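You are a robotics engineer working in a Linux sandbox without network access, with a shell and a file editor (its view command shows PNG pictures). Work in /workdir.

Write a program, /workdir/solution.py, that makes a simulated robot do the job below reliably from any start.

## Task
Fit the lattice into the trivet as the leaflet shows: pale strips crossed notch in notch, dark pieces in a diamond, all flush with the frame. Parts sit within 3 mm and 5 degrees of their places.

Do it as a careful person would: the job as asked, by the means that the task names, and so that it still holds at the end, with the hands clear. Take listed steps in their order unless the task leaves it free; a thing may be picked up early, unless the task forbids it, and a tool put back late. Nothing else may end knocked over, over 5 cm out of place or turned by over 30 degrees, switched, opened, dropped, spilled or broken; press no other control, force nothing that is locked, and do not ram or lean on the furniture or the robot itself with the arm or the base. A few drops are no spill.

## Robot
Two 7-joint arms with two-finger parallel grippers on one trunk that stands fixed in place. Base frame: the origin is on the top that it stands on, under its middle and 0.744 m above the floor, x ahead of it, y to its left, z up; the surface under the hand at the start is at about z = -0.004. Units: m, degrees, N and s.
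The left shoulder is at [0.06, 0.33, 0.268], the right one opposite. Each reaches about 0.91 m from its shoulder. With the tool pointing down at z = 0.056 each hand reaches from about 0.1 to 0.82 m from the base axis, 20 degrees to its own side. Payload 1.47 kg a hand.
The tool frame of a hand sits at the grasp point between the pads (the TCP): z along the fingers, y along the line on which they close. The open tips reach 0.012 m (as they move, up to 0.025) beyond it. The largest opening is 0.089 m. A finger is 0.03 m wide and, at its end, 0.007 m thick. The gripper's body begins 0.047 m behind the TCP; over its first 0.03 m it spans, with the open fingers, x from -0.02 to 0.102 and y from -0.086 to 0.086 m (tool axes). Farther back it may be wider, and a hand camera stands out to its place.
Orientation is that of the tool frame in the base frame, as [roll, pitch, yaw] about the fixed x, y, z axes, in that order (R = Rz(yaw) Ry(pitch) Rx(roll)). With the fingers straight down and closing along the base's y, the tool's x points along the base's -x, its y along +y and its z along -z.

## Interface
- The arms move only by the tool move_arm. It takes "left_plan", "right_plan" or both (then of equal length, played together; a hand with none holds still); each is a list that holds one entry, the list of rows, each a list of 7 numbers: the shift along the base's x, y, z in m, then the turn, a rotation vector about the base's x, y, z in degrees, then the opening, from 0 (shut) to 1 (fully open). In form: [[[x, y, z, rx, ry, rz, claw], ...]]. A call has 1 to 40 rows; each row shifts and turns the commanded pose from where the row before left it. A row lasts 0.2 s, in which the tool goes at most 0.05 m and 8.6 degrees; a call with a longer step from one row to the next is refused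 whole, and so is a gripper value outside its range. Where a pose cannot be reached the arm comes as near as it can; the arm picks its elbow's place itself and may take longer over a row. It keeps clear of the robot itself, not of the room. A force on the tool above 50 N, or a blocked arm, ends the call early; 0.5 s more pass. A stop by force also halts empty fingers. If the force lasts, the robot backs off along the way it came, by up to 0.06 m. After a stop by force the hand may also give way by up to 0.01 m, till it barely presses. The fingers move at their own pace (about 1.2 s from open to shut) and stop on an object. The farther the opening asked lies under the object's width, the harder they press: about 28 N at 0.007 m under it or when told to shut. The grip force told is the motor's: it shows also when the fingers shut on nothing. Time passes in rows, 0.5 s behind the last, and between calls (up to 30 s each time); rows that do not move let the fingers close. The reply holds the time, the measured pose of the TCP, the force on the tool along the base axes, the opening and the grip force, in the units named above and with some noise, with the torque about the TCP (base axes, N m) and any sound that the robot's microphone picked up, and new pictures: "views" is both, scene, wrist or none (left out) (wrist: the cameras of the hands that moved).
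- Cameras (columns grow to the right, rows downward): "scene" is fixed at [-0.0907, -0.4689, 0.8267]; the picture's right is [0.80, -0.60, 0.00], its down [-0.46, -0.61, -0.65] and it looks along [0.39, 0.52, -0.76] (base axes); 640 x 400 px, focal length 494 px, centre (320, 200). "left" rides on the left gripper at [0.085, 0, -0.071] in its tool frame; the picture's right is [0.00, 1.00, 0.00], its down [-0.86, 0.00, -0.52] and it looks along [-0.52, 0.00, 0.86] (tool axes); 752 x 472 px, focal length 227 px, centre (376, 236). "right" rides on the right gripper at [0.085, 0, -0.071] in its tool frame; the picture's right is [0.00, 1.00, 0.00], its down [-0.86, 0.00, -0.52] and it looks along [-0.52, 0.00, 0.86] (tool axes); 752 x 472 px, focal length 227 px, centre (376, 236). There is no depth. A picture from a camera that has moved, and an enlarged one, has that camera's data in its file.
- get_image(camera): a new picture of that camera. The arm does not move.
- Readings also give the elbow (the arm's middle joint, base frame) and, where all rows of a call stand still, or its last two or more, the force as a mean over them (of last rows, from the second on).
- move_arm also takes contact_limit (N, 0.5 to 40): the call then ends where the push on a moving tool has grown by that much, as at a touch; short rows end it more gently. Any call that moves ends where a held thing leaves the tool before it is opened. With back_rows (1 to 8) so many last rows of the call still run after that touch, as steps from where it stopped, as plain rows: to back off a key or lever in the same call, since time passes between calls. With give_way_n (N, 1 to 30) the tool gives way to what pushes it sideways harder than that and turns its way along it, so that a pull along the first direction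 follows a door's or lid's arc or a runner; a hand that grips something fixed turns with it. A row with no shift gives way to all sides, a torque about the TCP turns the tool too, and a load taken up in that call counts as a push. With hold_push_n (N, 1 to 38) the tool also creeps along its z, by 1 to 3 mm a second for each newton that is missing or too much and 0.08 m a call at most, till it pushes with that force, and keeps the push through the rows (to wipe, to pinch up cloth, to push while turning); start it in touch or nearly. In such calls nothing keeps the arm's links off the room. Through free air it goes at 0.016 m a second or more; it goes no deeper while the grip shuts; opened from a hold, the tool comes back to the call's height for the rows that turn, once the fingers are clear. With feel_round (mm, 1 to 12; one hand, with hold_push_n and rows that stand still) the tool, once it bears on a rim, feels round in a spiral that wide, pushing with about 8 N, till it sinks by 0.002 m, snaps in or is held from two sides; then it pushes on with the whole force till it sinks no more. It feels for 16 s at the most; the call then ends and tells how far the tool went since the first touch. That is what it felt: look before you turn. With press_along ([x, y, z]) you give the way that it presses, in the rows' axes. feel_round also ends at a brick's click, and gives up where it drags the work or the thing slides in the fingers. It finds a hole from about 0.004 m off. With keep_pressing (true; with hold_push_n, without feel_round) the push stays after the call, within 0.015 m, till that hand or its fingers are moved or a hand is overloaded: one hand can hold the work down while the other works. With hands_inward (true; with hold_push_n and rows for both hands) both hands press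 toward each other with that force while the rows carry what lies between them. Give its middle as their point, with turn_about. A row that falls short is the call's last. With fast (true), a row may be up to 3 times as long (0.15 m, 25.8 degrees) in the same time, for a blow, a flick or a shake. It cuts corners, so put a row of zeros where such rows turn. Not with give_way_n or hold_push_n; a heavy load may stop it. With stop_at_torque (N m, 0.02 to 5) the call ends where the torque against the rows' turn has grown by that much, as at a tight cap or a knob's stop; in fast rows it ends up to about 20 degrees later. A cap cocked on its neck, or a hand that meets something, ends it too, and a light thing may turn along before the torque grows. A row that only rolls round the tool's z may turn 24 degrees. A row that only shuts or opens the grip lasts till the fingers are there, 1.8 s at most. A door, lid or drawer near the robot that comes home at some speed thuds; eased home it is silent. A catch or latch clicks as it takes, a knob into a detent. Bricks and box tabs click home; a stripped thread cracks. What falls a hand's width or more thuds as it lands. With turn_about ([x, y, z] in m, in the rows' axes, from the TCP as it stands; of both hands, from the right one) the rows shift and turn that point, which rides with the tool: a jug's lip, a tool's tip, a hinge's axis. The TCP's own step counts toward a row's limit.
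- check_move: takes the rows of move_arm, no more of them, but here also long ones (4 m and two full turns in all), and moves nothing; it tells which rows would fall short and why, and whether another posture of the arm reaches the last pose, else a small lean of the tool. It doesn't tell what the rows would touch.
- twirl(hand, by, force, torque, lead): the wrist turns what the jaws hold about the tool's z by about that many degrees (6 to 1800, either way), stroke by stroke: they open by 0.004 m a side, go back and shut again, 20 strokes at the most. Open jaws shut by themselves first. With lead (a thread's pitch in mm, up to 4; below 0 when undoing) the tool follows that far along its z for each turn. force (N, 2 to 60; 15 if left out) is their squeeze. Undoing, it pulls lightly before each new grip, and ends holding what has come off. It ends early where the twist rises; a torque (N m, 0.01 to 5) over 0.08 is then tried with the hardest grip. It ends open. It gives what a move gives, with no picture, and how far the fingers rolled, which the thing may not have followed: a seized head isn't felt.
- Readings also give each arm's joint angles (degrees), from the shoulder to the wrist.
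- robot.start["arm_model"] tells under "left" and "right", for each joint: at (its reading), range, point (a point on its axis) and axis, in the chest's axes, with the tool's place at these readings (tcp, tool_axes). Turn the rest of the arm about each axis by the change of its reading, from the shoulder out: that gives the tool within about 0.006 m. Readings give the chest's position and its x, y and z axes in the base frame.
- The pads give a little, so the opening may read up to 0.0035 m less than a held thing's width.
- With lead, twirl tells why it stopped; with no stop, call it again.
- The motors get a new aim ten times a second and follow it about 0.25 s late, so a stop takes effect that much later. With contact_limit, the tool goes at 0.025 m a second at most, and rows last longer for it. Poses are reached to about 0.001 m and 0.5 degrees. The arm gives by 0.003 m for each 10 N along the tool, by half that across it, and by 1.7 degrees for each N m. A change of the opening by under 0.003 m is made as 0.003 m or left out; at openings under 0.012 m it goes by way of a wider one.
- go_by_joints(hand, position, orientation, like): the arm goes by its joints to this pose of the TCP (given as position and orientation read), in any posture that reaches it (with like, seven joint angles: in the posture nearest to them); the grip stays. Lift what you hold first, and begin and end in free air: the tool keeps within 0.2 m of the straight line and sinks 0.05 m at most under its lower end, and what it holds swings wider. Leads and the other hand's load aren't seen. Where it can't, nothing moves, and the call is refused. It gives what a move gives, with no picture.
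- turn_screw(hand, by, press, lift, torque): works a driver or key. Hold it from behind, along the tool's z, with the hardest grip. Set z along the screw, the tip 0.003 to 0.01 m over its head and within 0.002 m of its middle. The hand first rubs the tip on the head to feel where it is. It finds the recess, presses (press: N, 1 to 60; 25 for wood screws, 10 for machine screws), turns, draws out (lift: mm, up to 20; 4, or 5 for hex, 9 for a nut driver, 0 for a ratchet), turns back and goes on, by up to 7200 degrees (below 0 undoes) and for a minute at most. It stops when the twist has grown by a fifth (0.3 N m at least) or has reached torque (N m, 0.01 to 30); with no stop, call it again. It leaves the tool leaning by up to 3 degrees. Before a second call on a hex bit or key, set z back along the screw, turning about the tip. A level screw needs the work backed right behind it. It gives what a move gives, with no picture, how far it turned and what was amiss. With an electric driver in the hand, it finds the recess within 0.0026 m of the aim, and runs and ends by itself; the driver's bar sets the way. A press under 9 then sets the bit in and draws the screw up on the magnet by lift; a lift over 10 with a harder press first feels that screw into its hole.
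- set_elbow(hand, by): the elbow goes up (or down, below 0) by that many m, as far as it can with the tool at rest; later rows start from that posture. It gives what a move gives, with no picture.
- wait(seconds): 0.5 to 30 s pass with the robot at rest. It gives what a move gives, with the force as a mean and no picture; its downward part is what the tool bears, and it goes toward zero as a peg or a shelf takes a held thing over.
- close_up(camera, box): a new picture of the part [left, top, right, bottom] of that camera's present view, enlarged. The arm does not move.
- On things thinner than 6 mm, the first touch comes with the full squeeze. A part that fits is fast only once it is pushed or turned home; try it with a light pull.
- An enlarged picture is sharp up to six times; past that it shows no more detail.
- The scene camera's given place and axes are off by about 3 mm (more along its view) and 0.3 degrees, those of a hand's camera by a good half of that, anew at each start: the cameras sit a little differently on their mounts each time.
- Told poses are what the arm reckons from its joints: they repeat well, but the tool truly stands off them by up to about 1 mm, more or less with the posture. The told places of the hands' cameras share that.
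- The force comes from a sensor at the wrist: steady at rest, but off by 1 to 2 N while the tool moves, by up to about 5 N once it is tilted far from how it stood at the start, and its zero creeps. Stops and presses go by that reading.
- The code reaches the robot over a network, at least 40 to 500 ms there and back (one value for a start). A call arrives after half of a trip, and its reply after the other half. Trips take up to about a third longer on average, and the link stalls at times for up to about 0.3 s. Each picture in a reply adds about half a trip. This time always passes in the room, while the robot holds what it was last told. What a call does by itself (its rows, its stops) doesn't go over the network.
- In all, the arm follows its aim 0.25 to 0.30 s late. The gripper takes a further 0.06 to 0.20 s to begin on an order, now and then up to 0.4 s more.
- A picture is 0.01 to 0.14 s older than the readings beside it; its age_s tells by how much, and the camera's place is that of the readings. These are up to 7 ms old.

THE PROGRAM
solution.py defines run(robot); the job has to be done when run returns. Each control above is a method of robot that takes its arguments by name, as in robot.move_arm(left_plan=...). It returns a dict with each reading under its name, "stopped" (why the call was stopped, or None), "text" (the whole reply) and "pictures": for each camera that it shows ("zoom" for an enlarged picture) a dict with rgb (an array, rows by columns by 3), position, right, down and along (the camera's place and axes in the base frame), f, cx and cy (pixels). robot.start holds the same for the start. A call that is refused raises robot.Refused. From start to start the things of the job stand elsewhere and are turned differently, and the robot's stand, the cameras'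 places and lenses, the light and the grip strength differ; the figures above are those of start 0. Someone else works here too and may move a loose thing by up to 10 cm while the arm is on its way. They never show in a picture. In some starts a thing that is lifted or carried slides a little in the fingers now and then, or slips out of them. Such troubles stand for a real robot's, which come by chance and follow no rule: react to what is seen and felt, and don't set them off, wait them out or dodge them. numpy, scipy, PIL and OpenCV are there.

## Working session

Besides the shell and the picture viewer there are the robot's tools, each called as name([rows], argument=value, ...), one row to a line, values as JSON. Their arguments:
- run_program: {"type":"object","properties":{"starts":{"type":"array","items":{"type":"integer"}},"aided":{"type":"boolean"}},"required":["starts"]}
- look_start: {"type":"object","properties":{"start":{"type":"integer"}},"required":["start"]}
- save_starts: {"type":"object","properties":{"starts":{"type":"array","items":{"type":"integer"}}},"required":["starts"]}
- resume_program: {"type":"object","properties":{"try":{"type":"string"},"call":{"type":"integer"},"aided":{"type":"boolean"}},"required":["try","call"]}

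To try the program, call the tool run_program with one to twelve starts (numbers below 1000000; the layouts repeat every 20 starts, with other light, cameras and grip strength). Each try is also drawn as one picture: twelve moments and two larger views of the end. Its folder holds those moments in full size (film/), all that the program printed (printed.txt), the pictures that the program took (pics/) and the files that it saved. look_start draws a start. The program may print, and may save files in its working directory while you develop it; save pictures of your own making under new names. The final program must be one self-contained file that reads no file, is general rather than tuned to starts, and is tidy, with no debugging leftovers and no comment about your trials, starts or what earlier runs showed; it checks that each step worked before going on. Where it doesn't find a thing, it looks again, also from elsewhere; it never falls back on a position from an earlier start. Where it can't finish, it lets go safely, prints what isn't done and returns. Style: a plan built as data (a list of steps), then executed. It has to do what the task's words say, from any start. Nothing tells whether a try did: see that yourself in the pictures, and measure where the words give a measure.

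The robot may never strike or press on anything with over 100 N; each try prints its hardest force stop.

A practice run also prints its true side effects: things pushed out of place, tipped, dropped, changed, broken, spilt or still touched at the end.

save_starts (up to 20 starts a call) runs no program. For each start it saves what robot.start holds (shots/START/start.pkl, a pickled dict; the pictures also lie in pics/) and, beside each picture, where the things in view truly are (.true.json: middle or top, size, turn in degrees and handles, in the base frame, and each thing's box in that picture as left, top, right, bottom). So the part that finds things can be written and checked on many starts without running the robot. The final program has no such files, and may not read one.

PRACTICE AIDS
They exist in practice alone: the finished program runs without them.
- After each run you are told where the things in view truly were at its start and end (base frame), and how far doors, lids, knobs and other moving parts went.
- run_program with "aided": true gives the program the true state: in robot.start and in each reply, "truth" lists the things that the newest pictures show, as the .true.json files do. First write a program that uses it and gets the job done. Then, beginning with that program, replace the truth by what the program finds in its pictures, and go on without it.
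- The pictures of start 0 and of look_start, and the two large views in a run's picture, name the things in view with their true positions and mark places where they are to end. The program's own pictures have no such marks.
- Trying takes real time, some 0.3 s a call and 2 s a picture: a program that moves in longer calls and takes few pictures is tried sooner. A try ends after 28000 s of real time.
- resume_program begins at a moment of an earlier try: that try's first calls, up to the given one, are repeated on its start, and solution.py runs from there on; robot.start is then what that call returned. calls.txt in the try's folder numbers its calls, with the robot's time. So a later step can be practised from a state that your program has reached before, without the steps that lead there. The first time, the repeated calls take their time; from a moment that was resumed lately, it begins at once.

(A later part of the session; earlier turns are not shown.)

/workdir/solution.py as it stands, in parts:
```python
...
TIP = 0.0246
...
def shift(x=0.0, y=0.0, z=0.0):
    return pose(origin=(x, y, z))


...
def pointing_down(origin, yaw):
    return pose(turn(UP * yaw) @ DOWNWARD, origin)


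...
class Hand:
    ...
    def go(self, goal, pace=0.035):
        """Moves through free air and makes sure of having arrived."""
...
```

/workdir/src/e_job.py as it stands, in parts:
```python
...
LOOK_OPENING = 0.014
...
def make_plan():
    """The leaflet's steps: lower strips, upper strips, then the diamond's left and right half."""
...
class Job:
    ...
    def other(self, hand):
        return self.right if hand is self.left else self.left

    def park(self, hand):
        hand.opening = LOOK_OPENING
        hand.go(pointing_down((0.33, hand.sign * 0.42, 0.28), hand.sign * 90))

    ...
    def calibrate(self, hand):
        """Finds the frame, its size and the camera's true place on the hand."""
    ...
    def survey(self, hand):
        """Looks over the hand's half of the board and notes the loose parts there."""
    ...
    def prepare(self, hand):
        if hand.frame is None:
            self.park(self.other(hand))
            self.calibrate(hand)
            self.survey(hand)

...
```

```bash
cd /workdir && cat src/e_job.py
```

```text
# ---------------------------------------------------------------- the job

LOOK_OPENING = 0.014
TRAVEL_HEIGHT = 0.065
HANDOVER_GAP = 0.034
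HANDOVER_OFFSET = 0.006
SURVEY = ((0.07, 0.0), (-0.07, 0.0), (-0.09, 0.15), (0.09, 0.15), (0.07, 0.30), (-0.07, 0.30))
OVERLOOKS = ((0.33, 0.0, 0.28), (0.27, 0.08, 0.36), (0.40, -0.08, 0.36))


@dataclass(eq=False)
class Step:
    """One part to be fitted, with its seat in the frame (mm of the kit's proportions, degrees)."""
    name: str
    kind: str
    x: float
    y: float
    yaw: float
    notches: int = 0


def make_plan():
    """The leaflet's steps: lower strips, upper strips, then the diamond's left and right half."""
    lines = (PITCH, 0, -PITCH)
    plan = [Step(f"lower strip {n}", "strip", x, 0, 90, notches=1) for n, x in enumerate(lines, 1)]
    plan += [Step(f"upper strip {n}", "strip", 0, -y, 0, notches=-1) for n, y in enumerate(lines, 1)]
    near, far = PITCH / 2, (PITCH + THICK / 2 + FRAME_INNER) / 2
    cells = ((far, near), (near, far), (-near, far), (-far, near))
    for half, side in (("left", 1), ("right", -1)):
        plan += [Step(f"{half} piece {n}", "piece", x, side * y, -45 * side * np.sign(x))
                 for n, (x, y) in enumerate(cells, 1)]
    return plan


@dataclass
class Grip:
    """A tool pose in a part's axes, and the opening with which the fingers come down."""
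    tool: np.ndarray
    opening: float
    cost: float


class Job:
    def __init__(self, robot):
        self.robot = robot
        self.left, self.right = Hand(robot, "left"), Hand(robot, "right")
        self.kit = None
        self.parts = []
        self.done = []

    def other(self, hand):
        return self.right if hand is self.left else self.left

    def park(self, hand):
        hand.opening = LOOK_OPENING
        hand.go(pointing_down((0.33, hand.sign * 0.42, 0.28), hand.sign * 90))

    def find_frame(self, hand):
        """Finds the frame from high up, and sizes it with a second picture from nearer by."""
        rim = Rim(MM)
        for x, y, z in OVERLOOKS:
            hand.go(pointing_down((x, hand.sign * y, z), 0))
            views = [hand.view((376, 150), 1.4)]
            guess = spot_frame(views[0])

            def place(step, view):
                return between(view.camera, guess @ nudge(step)) @ pose(np.eye(3) * (1 + step[6] / 100))

            fit = align(views, rim, place, [20, 20, 0, 0, 0, 5, 8], (10, 6, 4, 2, 1.5), BRIGHTER)
            if fit.support < 0.5:
                continue
            hand.go(pointing_down(carry(guess @ nudge(fit.step), (0, 0, 0.17)), 0))
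            views.append(hand.view((376, 150), 1.4))
            fit = align(views, rim, place, [20, 20, 20, 0, 0, 5, 8], (8, 5, 3, 2, 1.5), BRIGHTER, start=fit.step)
            print('find', fit.step.round(2), round(fit.support, 2))
            if fit.support > 0.5:
                return guess @ nudge(fit.step), MM * (1 + fit.step[6] / 100), views
        raise Failed("the frame was not found")

    def calibrate(self, hand):
        """Finds the frame, its size and the camera's true place on the hand."""
        guess, unit, views = self.find_frame(hand)
        for yaw in (0, 90, 180):
            hand.go(guess @ pointing_down((0, 0, 0.08), hand.sign * yaw))
            views.append(hand.view((376, 190), 1.2))

        def mount(step):
            return shift(*step[7:9] * MM) @ pose(turn(step[9:]) @ CAMERA_AXES, hand.told_camera)

        def place(step, view):
            size = pose(np.eye(3) * (1 + step[6] / 100))
            return between(view.tool @ mount(step), guess @ nudge(step)) @ size

        spread = [10, 10, 10, 0, 0, 2, 3, 3, 3, 0.3, 0.3, 0.3]
        fit = align(views, Rim(unit), place, spread, (5, 3, 2, 1, 0.7), BRIGHTER)
        print('cal', fit.step.round(2), round(fit.support, 2))
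        if fit.support < 0.6:
            raise Failed("the frame is not seen clearly")
        unit *= 1 + fit.step[6] / 100
        self.kit = Kit((unit + self.kit.unit) / 2 if self.kit else unit)
        frame = guess @ nudge(fit.step)
        spot = frame @ pointing_down(np.array([-FRAME_OUTER - FRAME_INNER, PITCH, 0]) / 2 * unit, hand.sign * 90)
        hand.opening = 0.0
        hand.go(shift(z=TIP + 0.014) @ spot)
        if hand.feel(shift(z=TIP - 0.010) @ spot, 3):
            raise Failed("the frame's rim was not felt")
        rise = hand.measured[2, 3] - TIP - frame[2, 3]
        hand.frame, hand.mount = shift(z=rise) @ frame, shift(z=-rise) @ mount(fit.step)
        print('rise', rise, unit, hand.frame[:3, 3], heading(hand.frame))
        hand.opening = LOOK_OPENING
        hand.go(shift(z=TIP + 0.08) @ spot)

    def clear_of_leaflet(self, tool):
        """How far the hand stays from the leaflet, which leans back behind the board."""
        corners = carry(tool, np.vstack([box((-0.03, 0.03), (-0.07, 0.07), (-0.047, -0.15)),
                                         box((0.105,), (-0.03, 0.03), (-0.05, -0.12))]))
        limit = BOARD_HALF[0] * self.kit.unit + 0.02 + 0.48 * (corners[:, 2] - self.kit.board)
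        return (limit - corners[:, 0])[np.abs(corners[:, 1]) < 0.25].min(initial=1.0)

    def travel(self, hand, goal):
        """Goes to a pose in the frame's axes, above the parts, and turns only well clear of the leaflet."""
        start, end = between(hand.frame, hand.aim), goal.copy()
        stops = []
        for stop in (start, end):
            stop[2, 3] = max(stop[2, 3], TRAVEL_HEIGHT)
            back = stop.copy()
            if abs(hand.yaw_change(hand.frame @ goal)) > 10:
                back[0, 3] = min(back[0, 3], 0.075)
            stops.append((stop, back))
        for stop in (*stops[0], *stops[1][::-1], goal):
            if np.abs(step_of(between(hand.aim, hand.frame @ stop))).max() > 1:
                hand.go(hand.frame @ stop)

    def survey(self, hand):
        """Looks over the hand's half of the board and notes the loose parts there."""
        views = []
        for x, y in SURVEY:
            self.travel(hand, pointing_down((x, hand.sign * (y + 0.085), 0.21), hand.sign * 90))
            views.append(hand.view((376, 128), 1.85))
        found = parts_on_board(self.kit, hand.frame, views, (0, hand.sign * 0.195), (0.18, 0.245))
        print('survey', [(p.kind[0], (p.place[:3, 3] * 1e3).round().tolist(), round(p.place[2, 2]), round(p.support, 2)) for p in found])
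        self.parts = found + [part for part in self.parts if hand.sign * part.place[1, 3] < -0.05]

    def obstacles(self, but=None):
        others = [carry(part.place, self.kit.solid[part.kind].points) for part in self.parts if part is not but]
        seated = [carry(self.seat(step), self.kit.solid[step.kind].points) for step in self.done]
        return np.vstack([self.kit.walls, *others, *seated])

    def seat(self, step):
        place = shift(step.x * self.kit.unit, step.y * self.kit.unit, -self.kit.half_height) @ spin(z=step.yaw)
        return place @ spin(x=180) if step.notches < 0 else place

    def grips(self, hand, part):
        """The ways to take a part from above: by its faces if it stands, else by its edges near an end."""
        kit = self.kit
        level = shift(*part.place[:3, 3]) @ spin(z=heading(part.place))
        if part.upright:
            offsets = {0: 0, 7: 2, -7: 3, 14: 5, -14: 7} if part.kind == "piece" else {0: 0, 12: 1, 24: 2, 36: 5}
            depths = {8: 0, 6.5: 2} if part.kind == "piece" else {11: 0, 8: 1, 6.5: 3}
            openings = {LOOK_OPENING: 0, 0.012: 1}
            top = kit.half_height
        else:
            reach = HANDOVER_GAP - HANDOVER_OFFSET if part.kind == "piece" else HANDOVER_GAP + 0.008
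            offsets = {-reach / MM: 0, reach / MM: 1}
            depths = {THICK - 0.5: 0}
            openings = {2 * kit.half_height + 0.008: 0, 2 * kit.half_height + 0.004: 1}
            top = kit.half_thick
        for yaw, offset, depth, opening in itertools.product((0, 180), offsets, depths, openings):
            tool = level @ pointing_down((0, 0, top - depth * MM + TIP), yaw) @ shift(offset * MM)
            tool[2, 3] += between(level, part.place)[2, 0] * between(level, tool)[0, 3] * 0.7
            tool = between(hand.frame, hand.within_reach(hand.frame @ tool))
            yield Grip(between(level, tool), opening, offsets[offset] + depths[depth] + openings[opening])

    def grip_pose(self, part, grip):
        return shift(*part.place[:3, 3]) @ spin(z=heading(part.place)) @ grip.tool

    def best_grip(self, hand, part, step):
        """The grip that keeps best clear of everything."""
        obstacles, grips = self.obstacles(but=part), list(self.grips(hand, part))
        for grip in grips:
            tool = self.grip_pose(part, grip)
            grip.cost += 4 * max(0, 2.5 - clearance(tool, grip.opening, obstacles) / MM)
            grip.cost += max(0, 10 - self.clear_of_leaflet(tool) / MM) / 2 + hand.strain(hand.frame @ tool)
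            if not part.upright:
                grip.cost += 20 + 50 * (self.offered_edge(hand, between(tool, part.place)) * step.notches < 0)
        return min(grips, key=lambda grip: grip.cost)

    def sight(self, hand, part, grip):
        """Hovers over a part and measures its place anew."""
        hand.opening = grip.opening
        views = []
        for height in (0.075,) if part.upright else (0.075, 0.035):
            self.travel(hand, shift(z=height) @ self.grip_pose(part, grip))
            views.append(hand.view_of(carry(hand.frame @ part.place, self.kit.solid[part.kind].points), margin=25))
        seen = outline_fit(self.kit, hand.frame, views, part, (6, 4, 3, 2, 1.5))
        print('sight', step_of(between(part.place, seen.place)).round(1), round(seen.support, 2), 'cost', round(grip.cost, 1))
        if seen.support < 0.7:
            raise Failed("the part is no longer where it was")
        part.place = seen.place

    def close_on(self, hand, width):
        hand.set_opening(0.0)
        print('grip', hand.width, hand.reading('contact_force'))
        if not -0.002 < hand.width - width < 0.0015:
            hand.set_opening(width + 0.008)
            raise Failed("the fingers did not close on the part")
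        hand.loaded = True

    def pick(self, hand, part, grip):
        """Takes a part; returns its pose in the tool's axes."""
        self.sight(hand, part, grip)
        tool = hand.frame @ self.grip_pose(part, grip)
        hand.go(tool @ shift(z=-0.02))
        if not hand.feel(tool if part.upright else tool @ shift(z=2 * MM), 3, pace=0.003):
            short = hand.measured[2, 3] - tool[2, 3]
            print('pick touched', short)
            if short > 3 * MM:
                raise Failed("the fingers met something on the way down")
            hand.glide(shift(z=1.1 * MM) @ hand.aim)
        self.close_on(hand, 2 * (self.kit.half_thick if part.upright else self.kit.half_height))
        held = in_jaws(between(hand.measured, hand.frame @ part.place))
        self.parts.remove(part)
        hand.go(shift(z=0.03) @ hand.aim, pace=0.01)
        return self.inspect(hand, part.kind, held)

    def inspect(self, hand, kind, held):
        """Measures how the part sits in the fingers."""
        view = hand.view_of(carry(hand.measured @ held, self.kit.solid[kind].points), margin=20)
        held = held_pose(self.kit, view, kind, held)
        debug_truth(hand, held)
        return held

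    def offered_edge(self, giver, held):
        """Which edge of a part that is held flat will face the other hand: +1 for the notched one."""
        return giver.sign * np.sign(held[1, 2])

    def hand_over(self, giver, kind, held):
        """Passes a part that is held by its edges to the other hand, which takes it by its faces."""
        taker, kit = self.other(giver), self.kit
        self.prepare(taker)
        spot = shift(0, giver.sign * 0.22, 0.05)
        axes = spin(x=-45 * giver.sign) @ pointing_down((0, 0, 0), 180)
        offer = spot @ axes @ shift(*-held[:3, 3])
        self.travel(giver, spot @ pointing_down((0, 0, TIP), 180))
        giver.go(giver.frame @ offer)
        place = between(giver.frame, giver.measured) @ held
        edge = spin(x=90 - 90 * self.offered_edge(giver, held))
        aside = np.sign(np.linalg.inv(held)[0, 3]) * -HANDOVER_OFFSET * (kind == "piece")
        grips = [edge @ pointing_down((aside, 0, kit.half_height - 0.009 + TIP), yaw) for yaw in (0, 180)]
        tool = max((place @ grip for grip in grips), key=lambda tool: tool[0, 0])
        taker.opening = 0.02
        self.travel(taker, shift(y=taker.sign * 0.12, z=0.06) @ spot @ pointing_down((0, 0, TIP + 0.03), 180) @ shift(y=0))
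        taker.go(taker.frame @ tool @ shift(z=-0.06))
        taker.go(taker.frame @ tool @ shift(z=-0.02))
        if not taker.feel(taker.frame @ tool, 4, pace=0.004):
            taker.go(taker.frame @ tool @ shift(z=-0.06))
            raise Failed("the hands met")
        self.close_on(taker, 2 * kit.half_thick)
        giver.loaded = False
        giver.set_opening(2 * kit.half_height + 0.012)
        giver.go(giver.aim @ shift(z=-0.06), pace=0.02)
        held = in_jaws(between(between(taker.frame, taker.measured), place))
        self.park(giver)
        taker.go(taker.frame @ spot @ pointing_down((0.03, 0, 0.01), 180))
        return self.inspect(taker, kind, held)

    def measure_frame(self, hand, view):
        frame, fit = locate([view], self.kit.rim, hand.frame, [2, 2, 0.5, 0.05, 0.05, 1], (3, 2, 1, 0.7), BRIGHTER)
        print('frame', fit.step.round(2), round(fit.support, 2))
        return frame

    def best_seat(self, hand, step, held):
        """The seat, turned end for end or upside down as suits the hand and the part allows."""
        flips = (0, 180) if step.kind == "piece" else (0,)
        seats = [self.seat(step) @ spin(z=yaw) @ spin(x=flip) for yaw in (0, 180) for flip in flips]
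        tools = [seat @ np.linalg.inv(held) for seat in seats]
        costs = [hand.strain(hand.frame @ tool) + 1000 * (tool[2, 2] > 0) for tool in tools]
        return seats[int(np.argmin(costs))]

    def insert(self, hand, step, held):
        """Lines the held part up with its seat and lowers it as far as the fingers have room."""
        kit = self.kit
        seat = self.best_seat(hand, step, held)
        tool = seat @ np.linalg.inv(held)
        hover = shift(z=2 * kit.half_height + 0.012) @ tool
        lowest = tool
        if clearance(tool, LOOK_OPENING, self.obstacles()) < 3 * MM:
            tips = carry(tool, box((-FINGER_HALF_WIDTH, FINGER_HALF_WIDTH), (0,), (TIP,)))
            lowest = shift(z=1.5 * MM - tips[:, 2].min()) @ tool
        self.travel(hand, hover)
        for attempt in range(5):
            frame = self.measure_frame(hand, hand.view((376, 200), 1.3))
            debug_truth(hand, held)
            hand.go(frame @ shift(z=-0.005) @ hover)
            free = hand.feel(frame @ lowest, 8)
            depth = 2 * kit.half_height - between(frame @ tool, hand.measured)[2, 3] * np.sign(tool[2, 2])
            print('lowered', free, round(depth * 1e3, 1), hand.reading('contact_force'), step_of(between(frame @ seat, hand.measured @ held)).round(2))
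            if free or depth > 0.004:
                hand.loaded = False
                hand.set_opening(LOOK_OPENING)
                hand.go(pose(hand.aim[:3, :3], [*hand.aim[:2, 3], frame[2, 3] + TIP + 0.02]), pace=0.01)
                return frame, seat
            hand.go(frame @ hover)
        raise Failed("the part does not go into its seat")

    def press(self, hand, step, frame, seat):
        """Presses a part home with the shut fingers and feels whether it is flush."""
        axis = heading(seat)
        yaw = min((axis, axis + 180), key=lambda yaw: abs(hand.yaw_change(frame @ pointing_down(seat[:3, 3], yaw))))
        hand.opening = 0.0
        for force in (12, 22, 32):
            heights = []
            for along in (0, -1.5, 1.5) if step.kind == "strip" else (0,):
                x, y, _ = carry(seat, (along * PITCH * self.kit.unit, 0, 0))
                spot = frame @ pointing_down((x, y, TIP), yaw)
                hand.go(shift(z=0.02) @ spot)
                hand.feel(shift(z=-0.008) @ spot, force)
                heights.append(hand.measured[2, 3] - spot[2, 3])
                hand.go(shift(z=0.02) @ spot)
            print('pressed', (np.array(heights) * 1e3).round(1))
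            if min(heights) < -2.5 * MM:
                break
            if max(heights[-2:]) < 1.2 * MM:
                return
        raise Failed("the part is not flush in its seat")

    def prepare(self, hand):
        if hand.frame is None:
            self.park(self.other(hand))
            self.calibrate(hand)
            self.survey(hand)

    def attempt(self, hand, step):
        choices = [part for part in self.parts if part.kind == step.kind
                   and (not part.upright or step.notches in (0, np.sign(part.place[2, 2])))]
        if not choices:
            raise Failed("no part")
        part, grip = min(((part, self.best_grip(hand, part, step)) for part in choices),
                         key=lambda pair: pair[1].cost + 5 * np.linalg.norm(pair[0].place[:2, 3]))
        held = self.pick(hand, part, grip)
        if not part.upright:
            held = self.hand_over(hand, part.kind, held)
            hand = self.other(hand)
        frame, seat = self.insert(hand, step, held)
        self.press(hand, step, frame, seat)
        self.done.append(step)
        if not part.upright:
            self.park(hand)

    def fit(self, step):
        hand = self.left if step.kind == "strip" else self.right
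        self.prepare(hand)
        for _ in range(3):
            try:
                return self.attempt(hand, step)
            except Failed as trouble:
                print('TROUBLE', trouble)
                if self.left.loaded or self.right.loaded:
                    raise
                self.park(self.other(hand))
                hand.opening = LOOK_OPENING
                self.survey(hand)
        raise Failed("gave up")


def run(robot):
    job = Job(robot)
    for step in make_plan():
        print('=====', step.name)
        try:
            job.fit(step)
        except Failed as trouble:
            print("not done:", step.name, trouble)
            break
    job.park(job.right)
    job.park(job.left)
```

```bash
cd /workdir && cat src/zdev.py dev/build.py dev/brief.py dev/calls.py dev/cases.py dev/truth.py dev/mont.py; ls runs | tail -20
```

```text
import pickle as _pickle, builtins as _b, time as _time, traceback as _tb
class _Recorder:
    def __init__(self, robot):
        self._robot, self.start, self.Refused, self.log = robot, robot.start, robot.Refused, []
    def __getattr__(self, name):
        def call(**kw):
            try:
                reply = getattr(self._robot, name)(**kw)
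            except self.Refused as e:
                self.log.append((name, kw, ('refused', str(e)))); print('REFUSED', name, e); raise
            self.log.append((name, kw, reply))
            if reply.get('stopped') and 'as much as was asked' not in reply['stopped']: print('STOPPED', reply['stopped'])
            return reply
        return call
def debug_truth(hand, held):
    things = hand.robot.log[-1][2].get('truth')
    if things:
        W = hand.measured @ held
        o = min(things, key=lambda o: np.linalg.norm(W[:3, 3] - o['centre']))
        print('  truth-held', (hand.measured[:3, :3].T @ (o['centre'] - W[:3, 3]) * 1e3).round(1), 'tilt', o['tilt'], round((o['foot_top_z'][1] - o['foot_top_z'][0]) * 1e3), 'mine', round(math.degrees(math.acos(abs(W[2, 2]))), 1))
_run = run
def run(robot):
    rec = _Recorder(robot); out = open('out.txt', 'w'); cases = []
    globals()['print'] = lambda *a, **k: _b.print(f'[{len(rec.log)}]', *a, file=out, flush=True)
    init = View.__init__
    def new_init(self, picture, hand):
        init(self, picture, hand); self.index = len(rec.log) - 1; self.width = hand.width
    View.__init__ = new_init
    def plain(a):
        if isinstance(a, View): return ('view', a.index, a.width, a.hand.side)
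        if isinstance(a, Hand): return ('hand', a.side)
        if isinstance(a, Job): return ('job', [plain(p) for p in a.parts], [s.name for s in a.done])
        if isinstance(a, Kit): return ('kit',)
        if isinstance(a, Part): return ('part', a.kind, a.place.copy(), a.support)
        if isinstance(a, Step): return ('step', a.name)
        if isinstance(a, list): return [plain(x) for x in a]
        return a if isinstance(a, (np.ndarray, str, float, int, tuple, type(None))) else None
    jobs = []
    job_init = Job.__init__
    def new_job(self, robot): job_init(self, robot); jobs.append(self)
    Job.__init__ = new_job
    def wrap(owner, name):
        old = getattr(owner, name, None) if owner else globals().get(name)
        if old is None: return
        def new(*a):
            j = jobs[0]
            cases.append((name, len(rec.log), [plain(x) for x in a], j.kit.unit, {h.side: (h.frame, h.mount, h.told_camera) for h in (j.left, j.right)}))
            return old(*a)
        setattr(owner, name, new) if owner else globals().__setitem__(name, new)
    for name in ('held_pose', 'parts_on_board', 'frame_pose', 'closer_fit', 'parts_astray', 'part_astray', 'seen_in_seat'): wrap(None, name)
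    for name in ('measure_held', 'measure_frame'): wrap(Job, name)
    try:
        _run(rec)
    except BaseException:
        print(_tb.format_exc()); raise
    finally:
        _pickle.dump((rec.start, rec.log), open('rec.pkl', 'wb')); _pickle.dump(cases, open('cases.pkl', 'wb')); out.close()
import glob,sys
dev='final' not in sys.argv
fs=[f for f in sorted(glob.glob('/workdir/src/*.py')) if not f.endswith('zdev.py')]
s=''.join(open(f).read() for f in fs)
open('/workdir/dev/sol.py','w').write(s)
extra=''.join(open(a).read() for a in sys.argv[1:] if a.endswith('.py'))
open('/workdir/solution.py','w').write(s+extra+(open('/workdir/src/zdev.py').read() if dev else ''))
import sys,re,glob
for pat in sys.argv[1:]:
  for d in sorted(glob.glob(f'/workdir/runs/{pat}*')):
    s=open(d+'/out.txt').read().replace('np.float64','')
    s=re.sub(r'\[ +','[',s); s=re.sub(r'  +',' ',s); s=re.sub(r' \]',']',s)
    print('#####',d.split('/')[-1]); print(s)
import pickle,sys,numpy as np
run=sys.argv[1]; s,log=pickle.load(open(f'/workdir/runs/{run}/rec.pkl','rb'))
for i in range(int(sys.argv[2]),min(int(sys.argv[3]),len(log))+1):
    n,k,r=log[i-1]
    if n!='move_arm' or not isinstance(r,dict): print(i,n); continue
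    for h in ('left','right'):
        if h+'_plan' in k:
            p=np.array(k[h+'_plan'][0]); t=p.sum(0)
            print(i,h[0],len(p),'d',(t[:3]*1e3).round(1).tolist(),t[3:6].round(1).tolist(),'cl',k.get('contact_limit'),'t',r['t'],r[h+'_position'],r[h+'_orientation'],'w',r[h+'_grip_width'],r[h+'_contact_force'],'j7',r[h+'_joint angles'][6],(r['stopped'] or '')[:70], r.get('sound',''))
"""rebuilds the recorded arguments of vision calls: for call, args in cases(run, name)"""
import pickle,sys,types,glob,numpy as np,cv2
sys.path.insert(0,'/workdir/dev')
import sol
from replay import draw
from mont import mont
from truth import truth
def cases(run,name):
    start,log=pickle.load(open(f'/workdir/runs/{run}/rec.pkl','rb')); kits={}
    steps={s.name:s for s in sol.make_plan()}
    for n,call,args,unit,hands in pickle.load(open(f'/workdir/runs/{run}/cases.pkl','rb')):
        if n!=name: continue
        if unit not in kits: kits[unit]=sol.Kit(unit)
        H={s:types.SimpleNamespace(side=s,sign=1 if s=='left' else -1,frame=f,mount=m,told_camera=t,width=0) for s,(f,m,t) in hands.items()}
        def real(a):
            if isinstance(a,list): return [real(x) for x in a]
            if not isinstance(a,tuple) or not a or not isinstance(a[0],str): return a
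            if a[0]=='view':
                H[a[3]].width=a[2]; v=sol.View(log[a[1]][2]['pictures']['zoom'],H[a[3]]); v.raw=log[a[1]][2]['pictures']['zoom']['rgb']; return v
            if a[0]=='hand': return H[a[1]]
            if a[0]=='kit': return kits[unit]
            if a[0]=='part': return sol.Part(*a[1:])
            if a[0]=='step': return steps[a[1]]
            if a[0]=='job':
                j=sol.Job.__new__(sol.Job); j.kit=kits[unit]; j.parts=real(a[1]); j.done=[steps[x] for x in a[2]]; j.left,j.right=H['left'],H['right']; return j
        yield call,[real(a) for a in args]
import json,glob,numpy as np
def truth(i):
    out=[]
    for c in ('scene','left','right'):
        for o in json.load(open(f'/workdir/shots/{i}/pics/000_{c}.true.json'))['things']:
            if not any(p['name']==o['name'] and p['centre']==o['centre'] for p in out): out.append(o)
    return out
import sys
from PIL import Image
def mont(fs,out,cols=2,scale=1.0):
    ims=[Image.open(f).convert('RGB') if isinstance(f,str) else Image.fromarray(f) for f in fs]
    w=int(max(i.width for i in ims)*scale); h=int(max(i.height for i in ims)*scale)
    W=Image.new('RGB',(w*cols,h*((len(ims)+cols-1)//cols)))
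    for k,i in enumerate(ims): W.paste(i.resize((int(i.width*scale),int(i.height*scale)),Image.LANCZOS),((k%cols)*w,(k//cols)*h))
    W.save(out)
if __name__=='__main__': mont(sys.argv[4:],sys.argv[1],int(sys.argv[2]),float(sys.argv[3]))
002_start0
003_start0
004_start0
006_start0
007_start0
007_start10
007_start4
008_start0
009_start1
009_start4
010_start0
011_start0
011_start1
011_start2
011_start3
012_start3
```

View /workdir/start0/pics/000_scene.png

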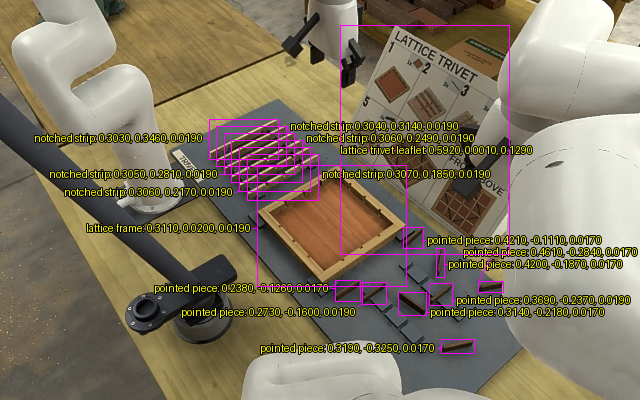

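```bash
cd /workdir && python3 - <<'E'
p='src/e_job.py'; s=open(p).read()
s=s.replace("""        hand.opening = LOOK_OPENING
        hand.go(pointing_down((0.33, hand.sign * 0.42, 0.28), hand.sign * 90))
""","""        if not hand.loaded:
            hand.opening = LOOK_OPENING
        hand.go(pointing_down((0.33, hand.sign * 0.42, 0.28), hand.sign * 90))
""")
s=s.replace("""        taker, kit = self.other(giver), self.kit
        self.prepare(taker)
""","""        taker, kit = self.other(giver), self.kit
""")
s=s.replace("shift(y=taker.sign * 0.12, z=0.06) @ spot @ pointing_down((0, 0, TIP + 0.03), 180) @ shift(y=0)","spot @ pointing_down((0, taker.sign * 0.17, 0.11), 180)")
s=s.replace("""        if hand.frame is None:
            self.park(self.other(hand))
            self.calibrate(hand)
            self.survey(hand)
""","""        self.park(self.other(hand))
        self.calibrate(hand)
        self.survey(hand)
""")
s=s.replace("""        hand = self.left if step.kind == "strip" else self.right
        self.prepare(hand)
""","""        hand = self.left if step.kind == "strip" else self.right
        if step.name == 'left piece 1':
            self.park(self.left)
""")
s=s.replace("""    job = Job(robot)
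    for step in make_plan():""","""    job = Job(robot)
    job.prepare(job.right)
    job.prepare(job.left)
    for step in make_plan():""")
open(p,'w').write(s)
E
python3 dev/build.py && python3 -c "import ast;ast.parse(open('solution.py').read())"
```

```text
(no output)
```

run_program(starts=[1,2,3,4,5,12], aided=true)

```text
start 1: the program ran to its end; ended at 124 s after 84 calls; force stops 0; side effects: lattice strip2 is still touched; picture: runs/013_start1/film.png
truly, at the start (base frame, m): notched strip middle [0.336, 0.171, 0.02], turned -6.0 degrees; notched strip middle [0.346, 0.266, 0.02], turned -6.0 degrees; notched strip middle [0.33, 0.142, 0.018], turned 180.0 degrees; notched strip middle [0.349, 0.297, 0.02], turned -6.0 degrees; notched strip middle [0.342, 0.234, 0.02], turned -6.0 degrees; notched strip middle [0.352, 0.329, 0.02], turned -6.0 degrees; pointed piece middle [0.255, -0.13, 0.018], turned 165.0 degrees; pointed piece middle [0.421, -0.218, 0.018], turned 103.0 degrees; pointed piece middle [0.412, -0.32, 0.018], turned 49.0 degrees; pointed piece middle [0.422, -0.271, 0.018], turned -172.0 degrees; pointed piece middle [0.307, -0.161, 0.018], turned -105.0 degrees; pointed piece middle [0.435, -0.152, 0.018], turned 111.0 degrees; pointed piece middle [0.225, -0.356, 0.018], turned 71.0 degrees; pointed piece middle [0.343, -0.372, 0.018], turned 149.0 degrees; lattice frame middle [0.319, 0.008, 0.02], turned -96.0 degrees; lattice trivet leaflet middle [0.605, 0.01, 0.13], turned -95.0 degrees
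truly, at the end (base frame, m): notched strip middle [0.336, 0.171, 0.02], turned -6.0 degrees; notched strip middle [0.346, 0.266, 0.02], turned -6.0 degrees; notched strip middle [0.329, 0.422, 0.252], turned 90.0 degrees; notched strip middle [0.349, 0.297, 0.02], turned -6.0 degrees; notched strip middle [0.342, 0.234, 0.02], turned -6.0 degrees; notched strip middle [0.352, 0.329, 0.02], turned -6.0 degrees; pointed piece middle [0.255, -0.13, 0.018], turned 165.0 degrees; pointed piece middle [0.421, -0.218, 0.018], turned 103.0 degrees; pointed piece middle [0.412, -0.32, 0.018], turned 49.0 degrees; pointed piece middle [0.422, -0.271, 0.018], turned -172.0 degrees; pointed piece middle [0.307, -0.161, 0.018], turned -105.0 degrees; pointed piece middle [0.435, -0.152, 0.018], turned 111.0 degrees; pointed piece middle [0.225, -0.356, 0.018], turned 71.0 degrees; pointed piece middle [0.343, -0.372, 0.018], turned 149.0 degrees

start 2: the program ran to its end; ended at 254 s after 165 calls; force stops 0; side effects: none; picture: runs/013_start2/film.png
truly, at the start (base frame, m): notched strip middle [0.39, 0.16, 0.017], turned 2.0 degrees; notched strip middle [0.344, 0.253, 0.018], turned 2.0 degrees; notched strip middle [0.27, 0.121, 0.016], turned 4.0 degrees; notched strip middle [0.343, 0.284, 0.018], turned 2.0 degrees; notched strip middle [0.345, 0.221, 0.018], turned 2.0 degrees; notched strip middle [0.342, 0.316, 0.018], turned 2.0 degrees; pointed piece middle [0.388, -0.135, 0.016], turned -179.0 degrees; pointed piece middle [0.452, -0.203, 0.016], turned -12.0 degrees; pointed piece middle [0.494, -0.323, 0.016], turned 162.0 degrees; pointed piece middle [0.347, -0.345, 0.016], turned 171.0 degrees; pointed piece middle [0.368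, -0.199, 0.016], turned -81.0 degrees; pointed piece middle [0.487, 0.002, 0.016], turned -79.0 degrees; pointed piece middle [0.412, -0.36, 0.016], turned 119.0 degrees; pointed piece middle [0.489, -0.253, 0.016], turned 179.0 degrees; lattice frame middle [0.353, -0.003, 0.018], turned -88.0 degrees; blue jig board middle [0.353, -0.003, 0.007], turned -88.0 degrees
truly, at the end (base frame, m): notched strip middle [0.4, -0.001, 0.02], turned -88.0 degrees; notched strip middle [0.344, 0.253, 0.018], turned 2.0 degrees; notched strip middle [0.27, 0.121, 0.016], turned 4.0 degrees; notched strip middle [0.343, 0.284, 0.018], turned 2.0 degrees; notched strip middle [0.354, -0.003, 0.02], turned -88.0 degrees; notched strip middle [0.342, 0.316, 0.018], turned 2.0 degrees; pointed piece middle [0.388, -0.135, 0.016], turned -179.0 degrees; pointed piece middle [0.452, -0.203, 0.016], turned -12.0 degrees; pointed piece middle [0.494, -0.324, 0.016], turned 162.0 degrees; pointed piece middle [0.348, -0.345, 0.016], turned 171.0 degrees; pointed piece middle [0.368, -0.199, 0.016], turned -81.0 degrees; pointed piece middle [0.487, 0.002, 0.016], turned -79.0 degrees; pointed piece middle [0.412, -0.36, 0.016], turned 119.0 degrees; pointed piece middle [0.489, -0.253, 0.016], turned 179.0 degrees

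start 3: the program ran to its end; ended at 621 s after 373 calls; force stops 0; side effects: none; picture: runs/013_start3/film.png
truly, at the start (base frame, m): notched strip middle [0.356, 0.197, 0.022], turned 6.0 degrees; notched strip middle [0.345, 0.296, 0.022], turned 6.0 degrees; notched strip middle [0.353, 0.23, 0.022], turned 6.0 degrees; notched strip middle [0.342, 0.328, 0.022], turned 6.0 degrees; notched strip middle [0.349, 0.263, 0.022], turned 6.0 degrees; notched strip middle [0.338, 0.361, 0.022], turned 6.0 degrees; pointed piece middle [0.517, -0.154, 0.02], turned 108.0 degrees; pointed piece middle [0.316, -0.144, 0.02], turned 126.0 degrees; pointed piece middle [0.471, -0.338, 0.02], turned 166.0 degrees; pointed piece middle [0.392, -0.293, 0.02], turned 111.0 degrees; pointed piece middle [0.385, -0.118, 0.02], turned -38.0 degrees; pointed piece middle [0.473, -0.146, 0.02], turned 92.0 degrees; pointed piece middle [0.428, -0.199, 0.02], turned -76.0 degrees; pointed piece middle [0.488, -0.232, 0.02], turned -100.0 degrees; lattice frame middle [0.375, 0.029, 0.022], turned -84.0 degrees; blue jig board middle [0.375, 0.029, 0.01], turned -84.0 degrees
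truly, at the end (base frame, m): notched strip middle [0.424, 0.034, 0.025], turned -84.0 degrees; notched strip middle [0.381, -0.02, 0.025], turned 6.0 degrees; notched strip middle [0.376, 0.028, 0.025], turned -84.0 degrees; notched strip middle [0.376, 0.028, 0.025], turned 7.0 degrees; notched strip middle [0.328, 0.023, 0.025], turned -84.0 degrees; notched strip middle [0.37, 0.077, 0.025], turned 6.0 degrees; pointed piece middle [0.301, 0.045, 0.025], turned 52.0 degrees; pointed piece middle [0.344, 0.098, 0.025], turned -129.0 degrees; pointed piece middle [0.36, -0.047, 0.025], turned 141.0 degrees; pointed piece middle [0.307, -0.004, 0.025], turned -39.0 degrees; pointed piece middle [0.445, 0.061, 0.025], turned -39.0 degrees; pointed piece middle [0.392, 0.103, 0.025], turned 141.0 degrees; pointed piece middle [0.451, 0.013, 0.025], turned -128.0 degrees; pointed piece middle [0.408, -0.041, 0.025], turned -129.0 degrees

start 4: the program ran to its end; ended at 304 s after 159 calls; force stops 0; side effects: lattice strip4 is still touched; picture: runs/013_start4/film.png
truly, at the start (base frame, m): notched strip middle [0.355, 0.236, 0.019], turned 6.0 degrees; notched strip middle [0.344, 0.338, 0.019], turned 6.0 degrees; notched strip middle [0.351, 0.27, 0.019], turned 6.0 degrees; notched strip middle [0.34, 0.371, 0.019], turned 6.0 degrees; notched strip middle [0.348, 0.304, 0.019], turned 6.0 degrees; notched strip middle [0.336, 0.405, 0.019], turned 6.0 degrees; pointed piece middle [0.492, -0.124, 0.01], turned 55.0 degrees; pointed piece middle [0.314, -0.156, 0.015], turned -5.0 degrees; pointed piece middle [0.472, -0.312, 0.017], turned 22.0 degrees; pointed piece middle [0.535, -0.256, 0.017], turned -125.0 degrees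; pointed piece middle [0.528, -0.14, 0.01], turned 38.0 degrees; pointed piece middle [0.455, -0.162, 0.019], turned 6.0 degrees; pointed piece middle [0.384, -0.331, 0.017], turned -70.0 degrees; pointed piece middle [0.444, -0.248, 0.019], turned 7.0 degrees; lattice frame middle [0.374, 0.062, 0.02], turned -84.0 degrees; lattice trivet leaflet middle [0.661, 0.094, 0.128], turned -84.0 degrees
truly, at the end (base frame, m): notched strip middle [0.424, 0.068, 0.022], turned -84.0 degrees; notched strip middle [0.329, 0.421, 0.257], turned -90.0 degrees; notched strip middle [0.375, 0.062, 0.022], turned -84.0 degrees; notched strip middle [0.34, 0.371, 0.019], turned 6.0 degrees; notched strip middle [0.325, 0.056, 0.022], turned -84.0 degrees; notched strip middle [0.336, 0.405, 0.019], turned 6.0 degrees; pointed piece middle [0.492, -0.124, 0.01], turned 55.0 degrees; pointed piece middle [0.314, -0.156, 0.015], turned -5.0 degrees; pointed piece middle [0.472, -0.312, 0.017], turned 22.0 degrees; pointed piece middle [0.535, -0.256, 0.017], turned -125.0 degrees; pointed piece middle [0.528, -0.14, 0.01], turned 38.0 degrees; pointed piece middle [0.455, -0.162, 0.019], turned 6.0 degrees; pointed piece middle [0.384, -0.331, 0.017], turned -70.0 degrees; pointed piece middle [0.444, -0.249, 0.019], turned 7.0 degrees; lattice frame middle [0.375, 0.062, 0.02], turned -84.0 degrees

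start 5: the program ran to its end; ended at 627 s after 414 calls; force stops 0; side effects: none; picture: runs/013_start5/film.png
truly, at the start (base frame, m): notched strip middle [0.334, 0.275, 0.015], turned 3.0 degrees; notched strip middle [0.329, 0.374, 0.015], turned 3.0 degrees; notched strip middle [0.366, 0.245, 0.013], turned -177.0 degrees; notched strip middle [0.328, 0.406, 0.015], turned 3.0 degrees; notched strip middle [0.331, 0.341, 0.015], turned 3.0 degrees; notched strip middle [0.326, 0.439, 0.015], turned 3.0 degrees; pointed piece middle [0.307, -0.078, 0.015], turned 3.0 degrees; pointed piece middle [0.309, -0.119, 0.015], turned 3.0 degrees; pointed piece middle [0.31, -0.159, 0.015], turned 3.0 degrees; pointed piece middle [0.303, -0.232, 0.013], turned 144.0 degrees; pointed piece middle [0.403, -0.036, 0.013], turned 167.0 degrees; pointed piece middle [0.32, -0.023, 0.013], turned -178.0 degrees; pointed piece middle [0.324, -0.281, 0.013], turned 9.0 degrees; pointed piece middle [0.472, -0.242, 0.013], turned 66.0 degrees; lattice frame middle [0.342, 0.107, 0.015], turned -87.0 degrees; lattice trivet leaflet middle [0.624, 0.123, 0.124], turned -87.0 degrees
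truly, at the end (base frame, m): notched strip middle [0.342, 0.106, 0.018], turned -87.0 degrees; notched strip middle [0.345, 0.058, 0.018], turned 3.0 degrees; notched strip middle [0.391, 0.109, 0.018], turned 93.0 degrees; notched strip middle [0.342, 0.106, 0.018], turned 3.0 degrees; notched strip middle [0.294, 0.104, 0.018], turned -87.0 degrees; notched strip middle [0.34, 0.155, 0.018], turned 3.0 degrees; pointed piece middle [0.363, 0.18, 0.018], turned 137.0 degrees; pointed piece middle [0.315, 0.178, 0.018], turned 48.0 degrees; pointed piece middle [0.269, 0.128, 0.018], turned 47.0 degrees; pointed piece middle [0.37, 0.035, 0.018], turned -132.0 degrees; pointed piece middle [0.413, 0.134, 0.018], turned -43.0 degrees; pointed piece middle [0.32, -0.023, 0.013], turned -178.0 degrees; pointed piece middle [0.416, 0.086, 0.018], turned 47.0 degrees; pointed piece middle [0.321, 0.033, 0.018], turned 137.0 degrees; lattice frame middle [0.342, 0.106, 0.015], turned -87.0 degrees; veneer press platen middle [0.458, -0.799, 0.184], slid to 0.0 (shut 0.0, open 0.05)
truly, parts that move: veneer press platen slides from 0 (shut) to 50 (open) mm: 0 at the start, 0 to 0 on the way, 0 at the end

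start 12: the program ran to its end; ended at 563 s after 340 calls; force stops 0; side effects: lattice piece2 is still touched; picture: runs/013_start12/film.png
truly, at the start (base frame, m): notched strip middle [0.389, 0.135, 0.018], turned -6.0 degrees; notched strip middle [0.399, 0.234, 0.018], turned -6.0 degrees; notched strip middle [0.392, 0.168, 0.018], turned -6.0 degrees; notched strip middle [0.402, 0.267, 0.018], turned -6.0 degrees; notched strip middle [0.396, 0.201, 0.018], turned -6.0 degrees; notched strip middle [0.405, 0.3, 0.018], turned -6.0 degrees; pointed piece middle [0.31, -0.215, 0.018], turned -6.0 degrees; pointed piece middle [0.488, -0.215, 0.016], turned 125.0 degrees; pointed piece middle [0.306, -0.375, 0.01], turned 47.0 degrees; pointed piece middle [0.376, -0.368, 0.016], turned -6.0 degrees; pointed piece middle [0.407, -0.225, 0.018], turned -6.0 degrees; pointed piece middle [0.29, -0.161, 0.016], turned 173.0 degrees; pointed piece middle [0.476, -0.333, 0.016], turned 46.0 degrees; pointed piece middle [0.442, -0.398, 0.016], turned 170.0 degrees; lattice frame middle [0.372, -0.035, 0.019], turned -96.0 degrees; blue jig board middle [0.372, -0.035, 0.007], turned -96.0 degrees
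truly, at the end (base frame, m): notched strip middle [0.421, -0.04, 0.021], turned -96.0 degrees; notched strip middle [0.368, -0.084, 0.021], turned -6.0 degrees; notched strip middle [0.373, -0.036, 0.021], turned -96.0 degrees; notched strip middle [0.372, -0.035, 0.021], turned -6.0 degrees; notched strip middle [0.324, -0.031, 0.021], turned -96.0 degrees; notched strip middle [0.377, 0.013, 0.021], turned -6.0 degrees; pointed piece middle [0.404, 0.035, 0.021], turned 129.0 degrees; pointed piece middle [0.329, -0.42, 0.254], turned 90.0 degrees; pointed piece middle [0.306, -0.375, 0.01], turned 47.0 degrees; pointed piece middle [0.356, 0.039, 0.021], turned 39.0 degrees; pointed piece middle [0.447, -0.019, 0.021], turned -51.0 degrees; pointed piece middle [0.29, -0.161, 0.016], turned 173.0 degrees; pointed piece middle [0.302, -0.003, 0.021], turned -141.0 degrees; pointed piece middle [0.443, -0.398, 0.016], turned 170.0 degrees
```

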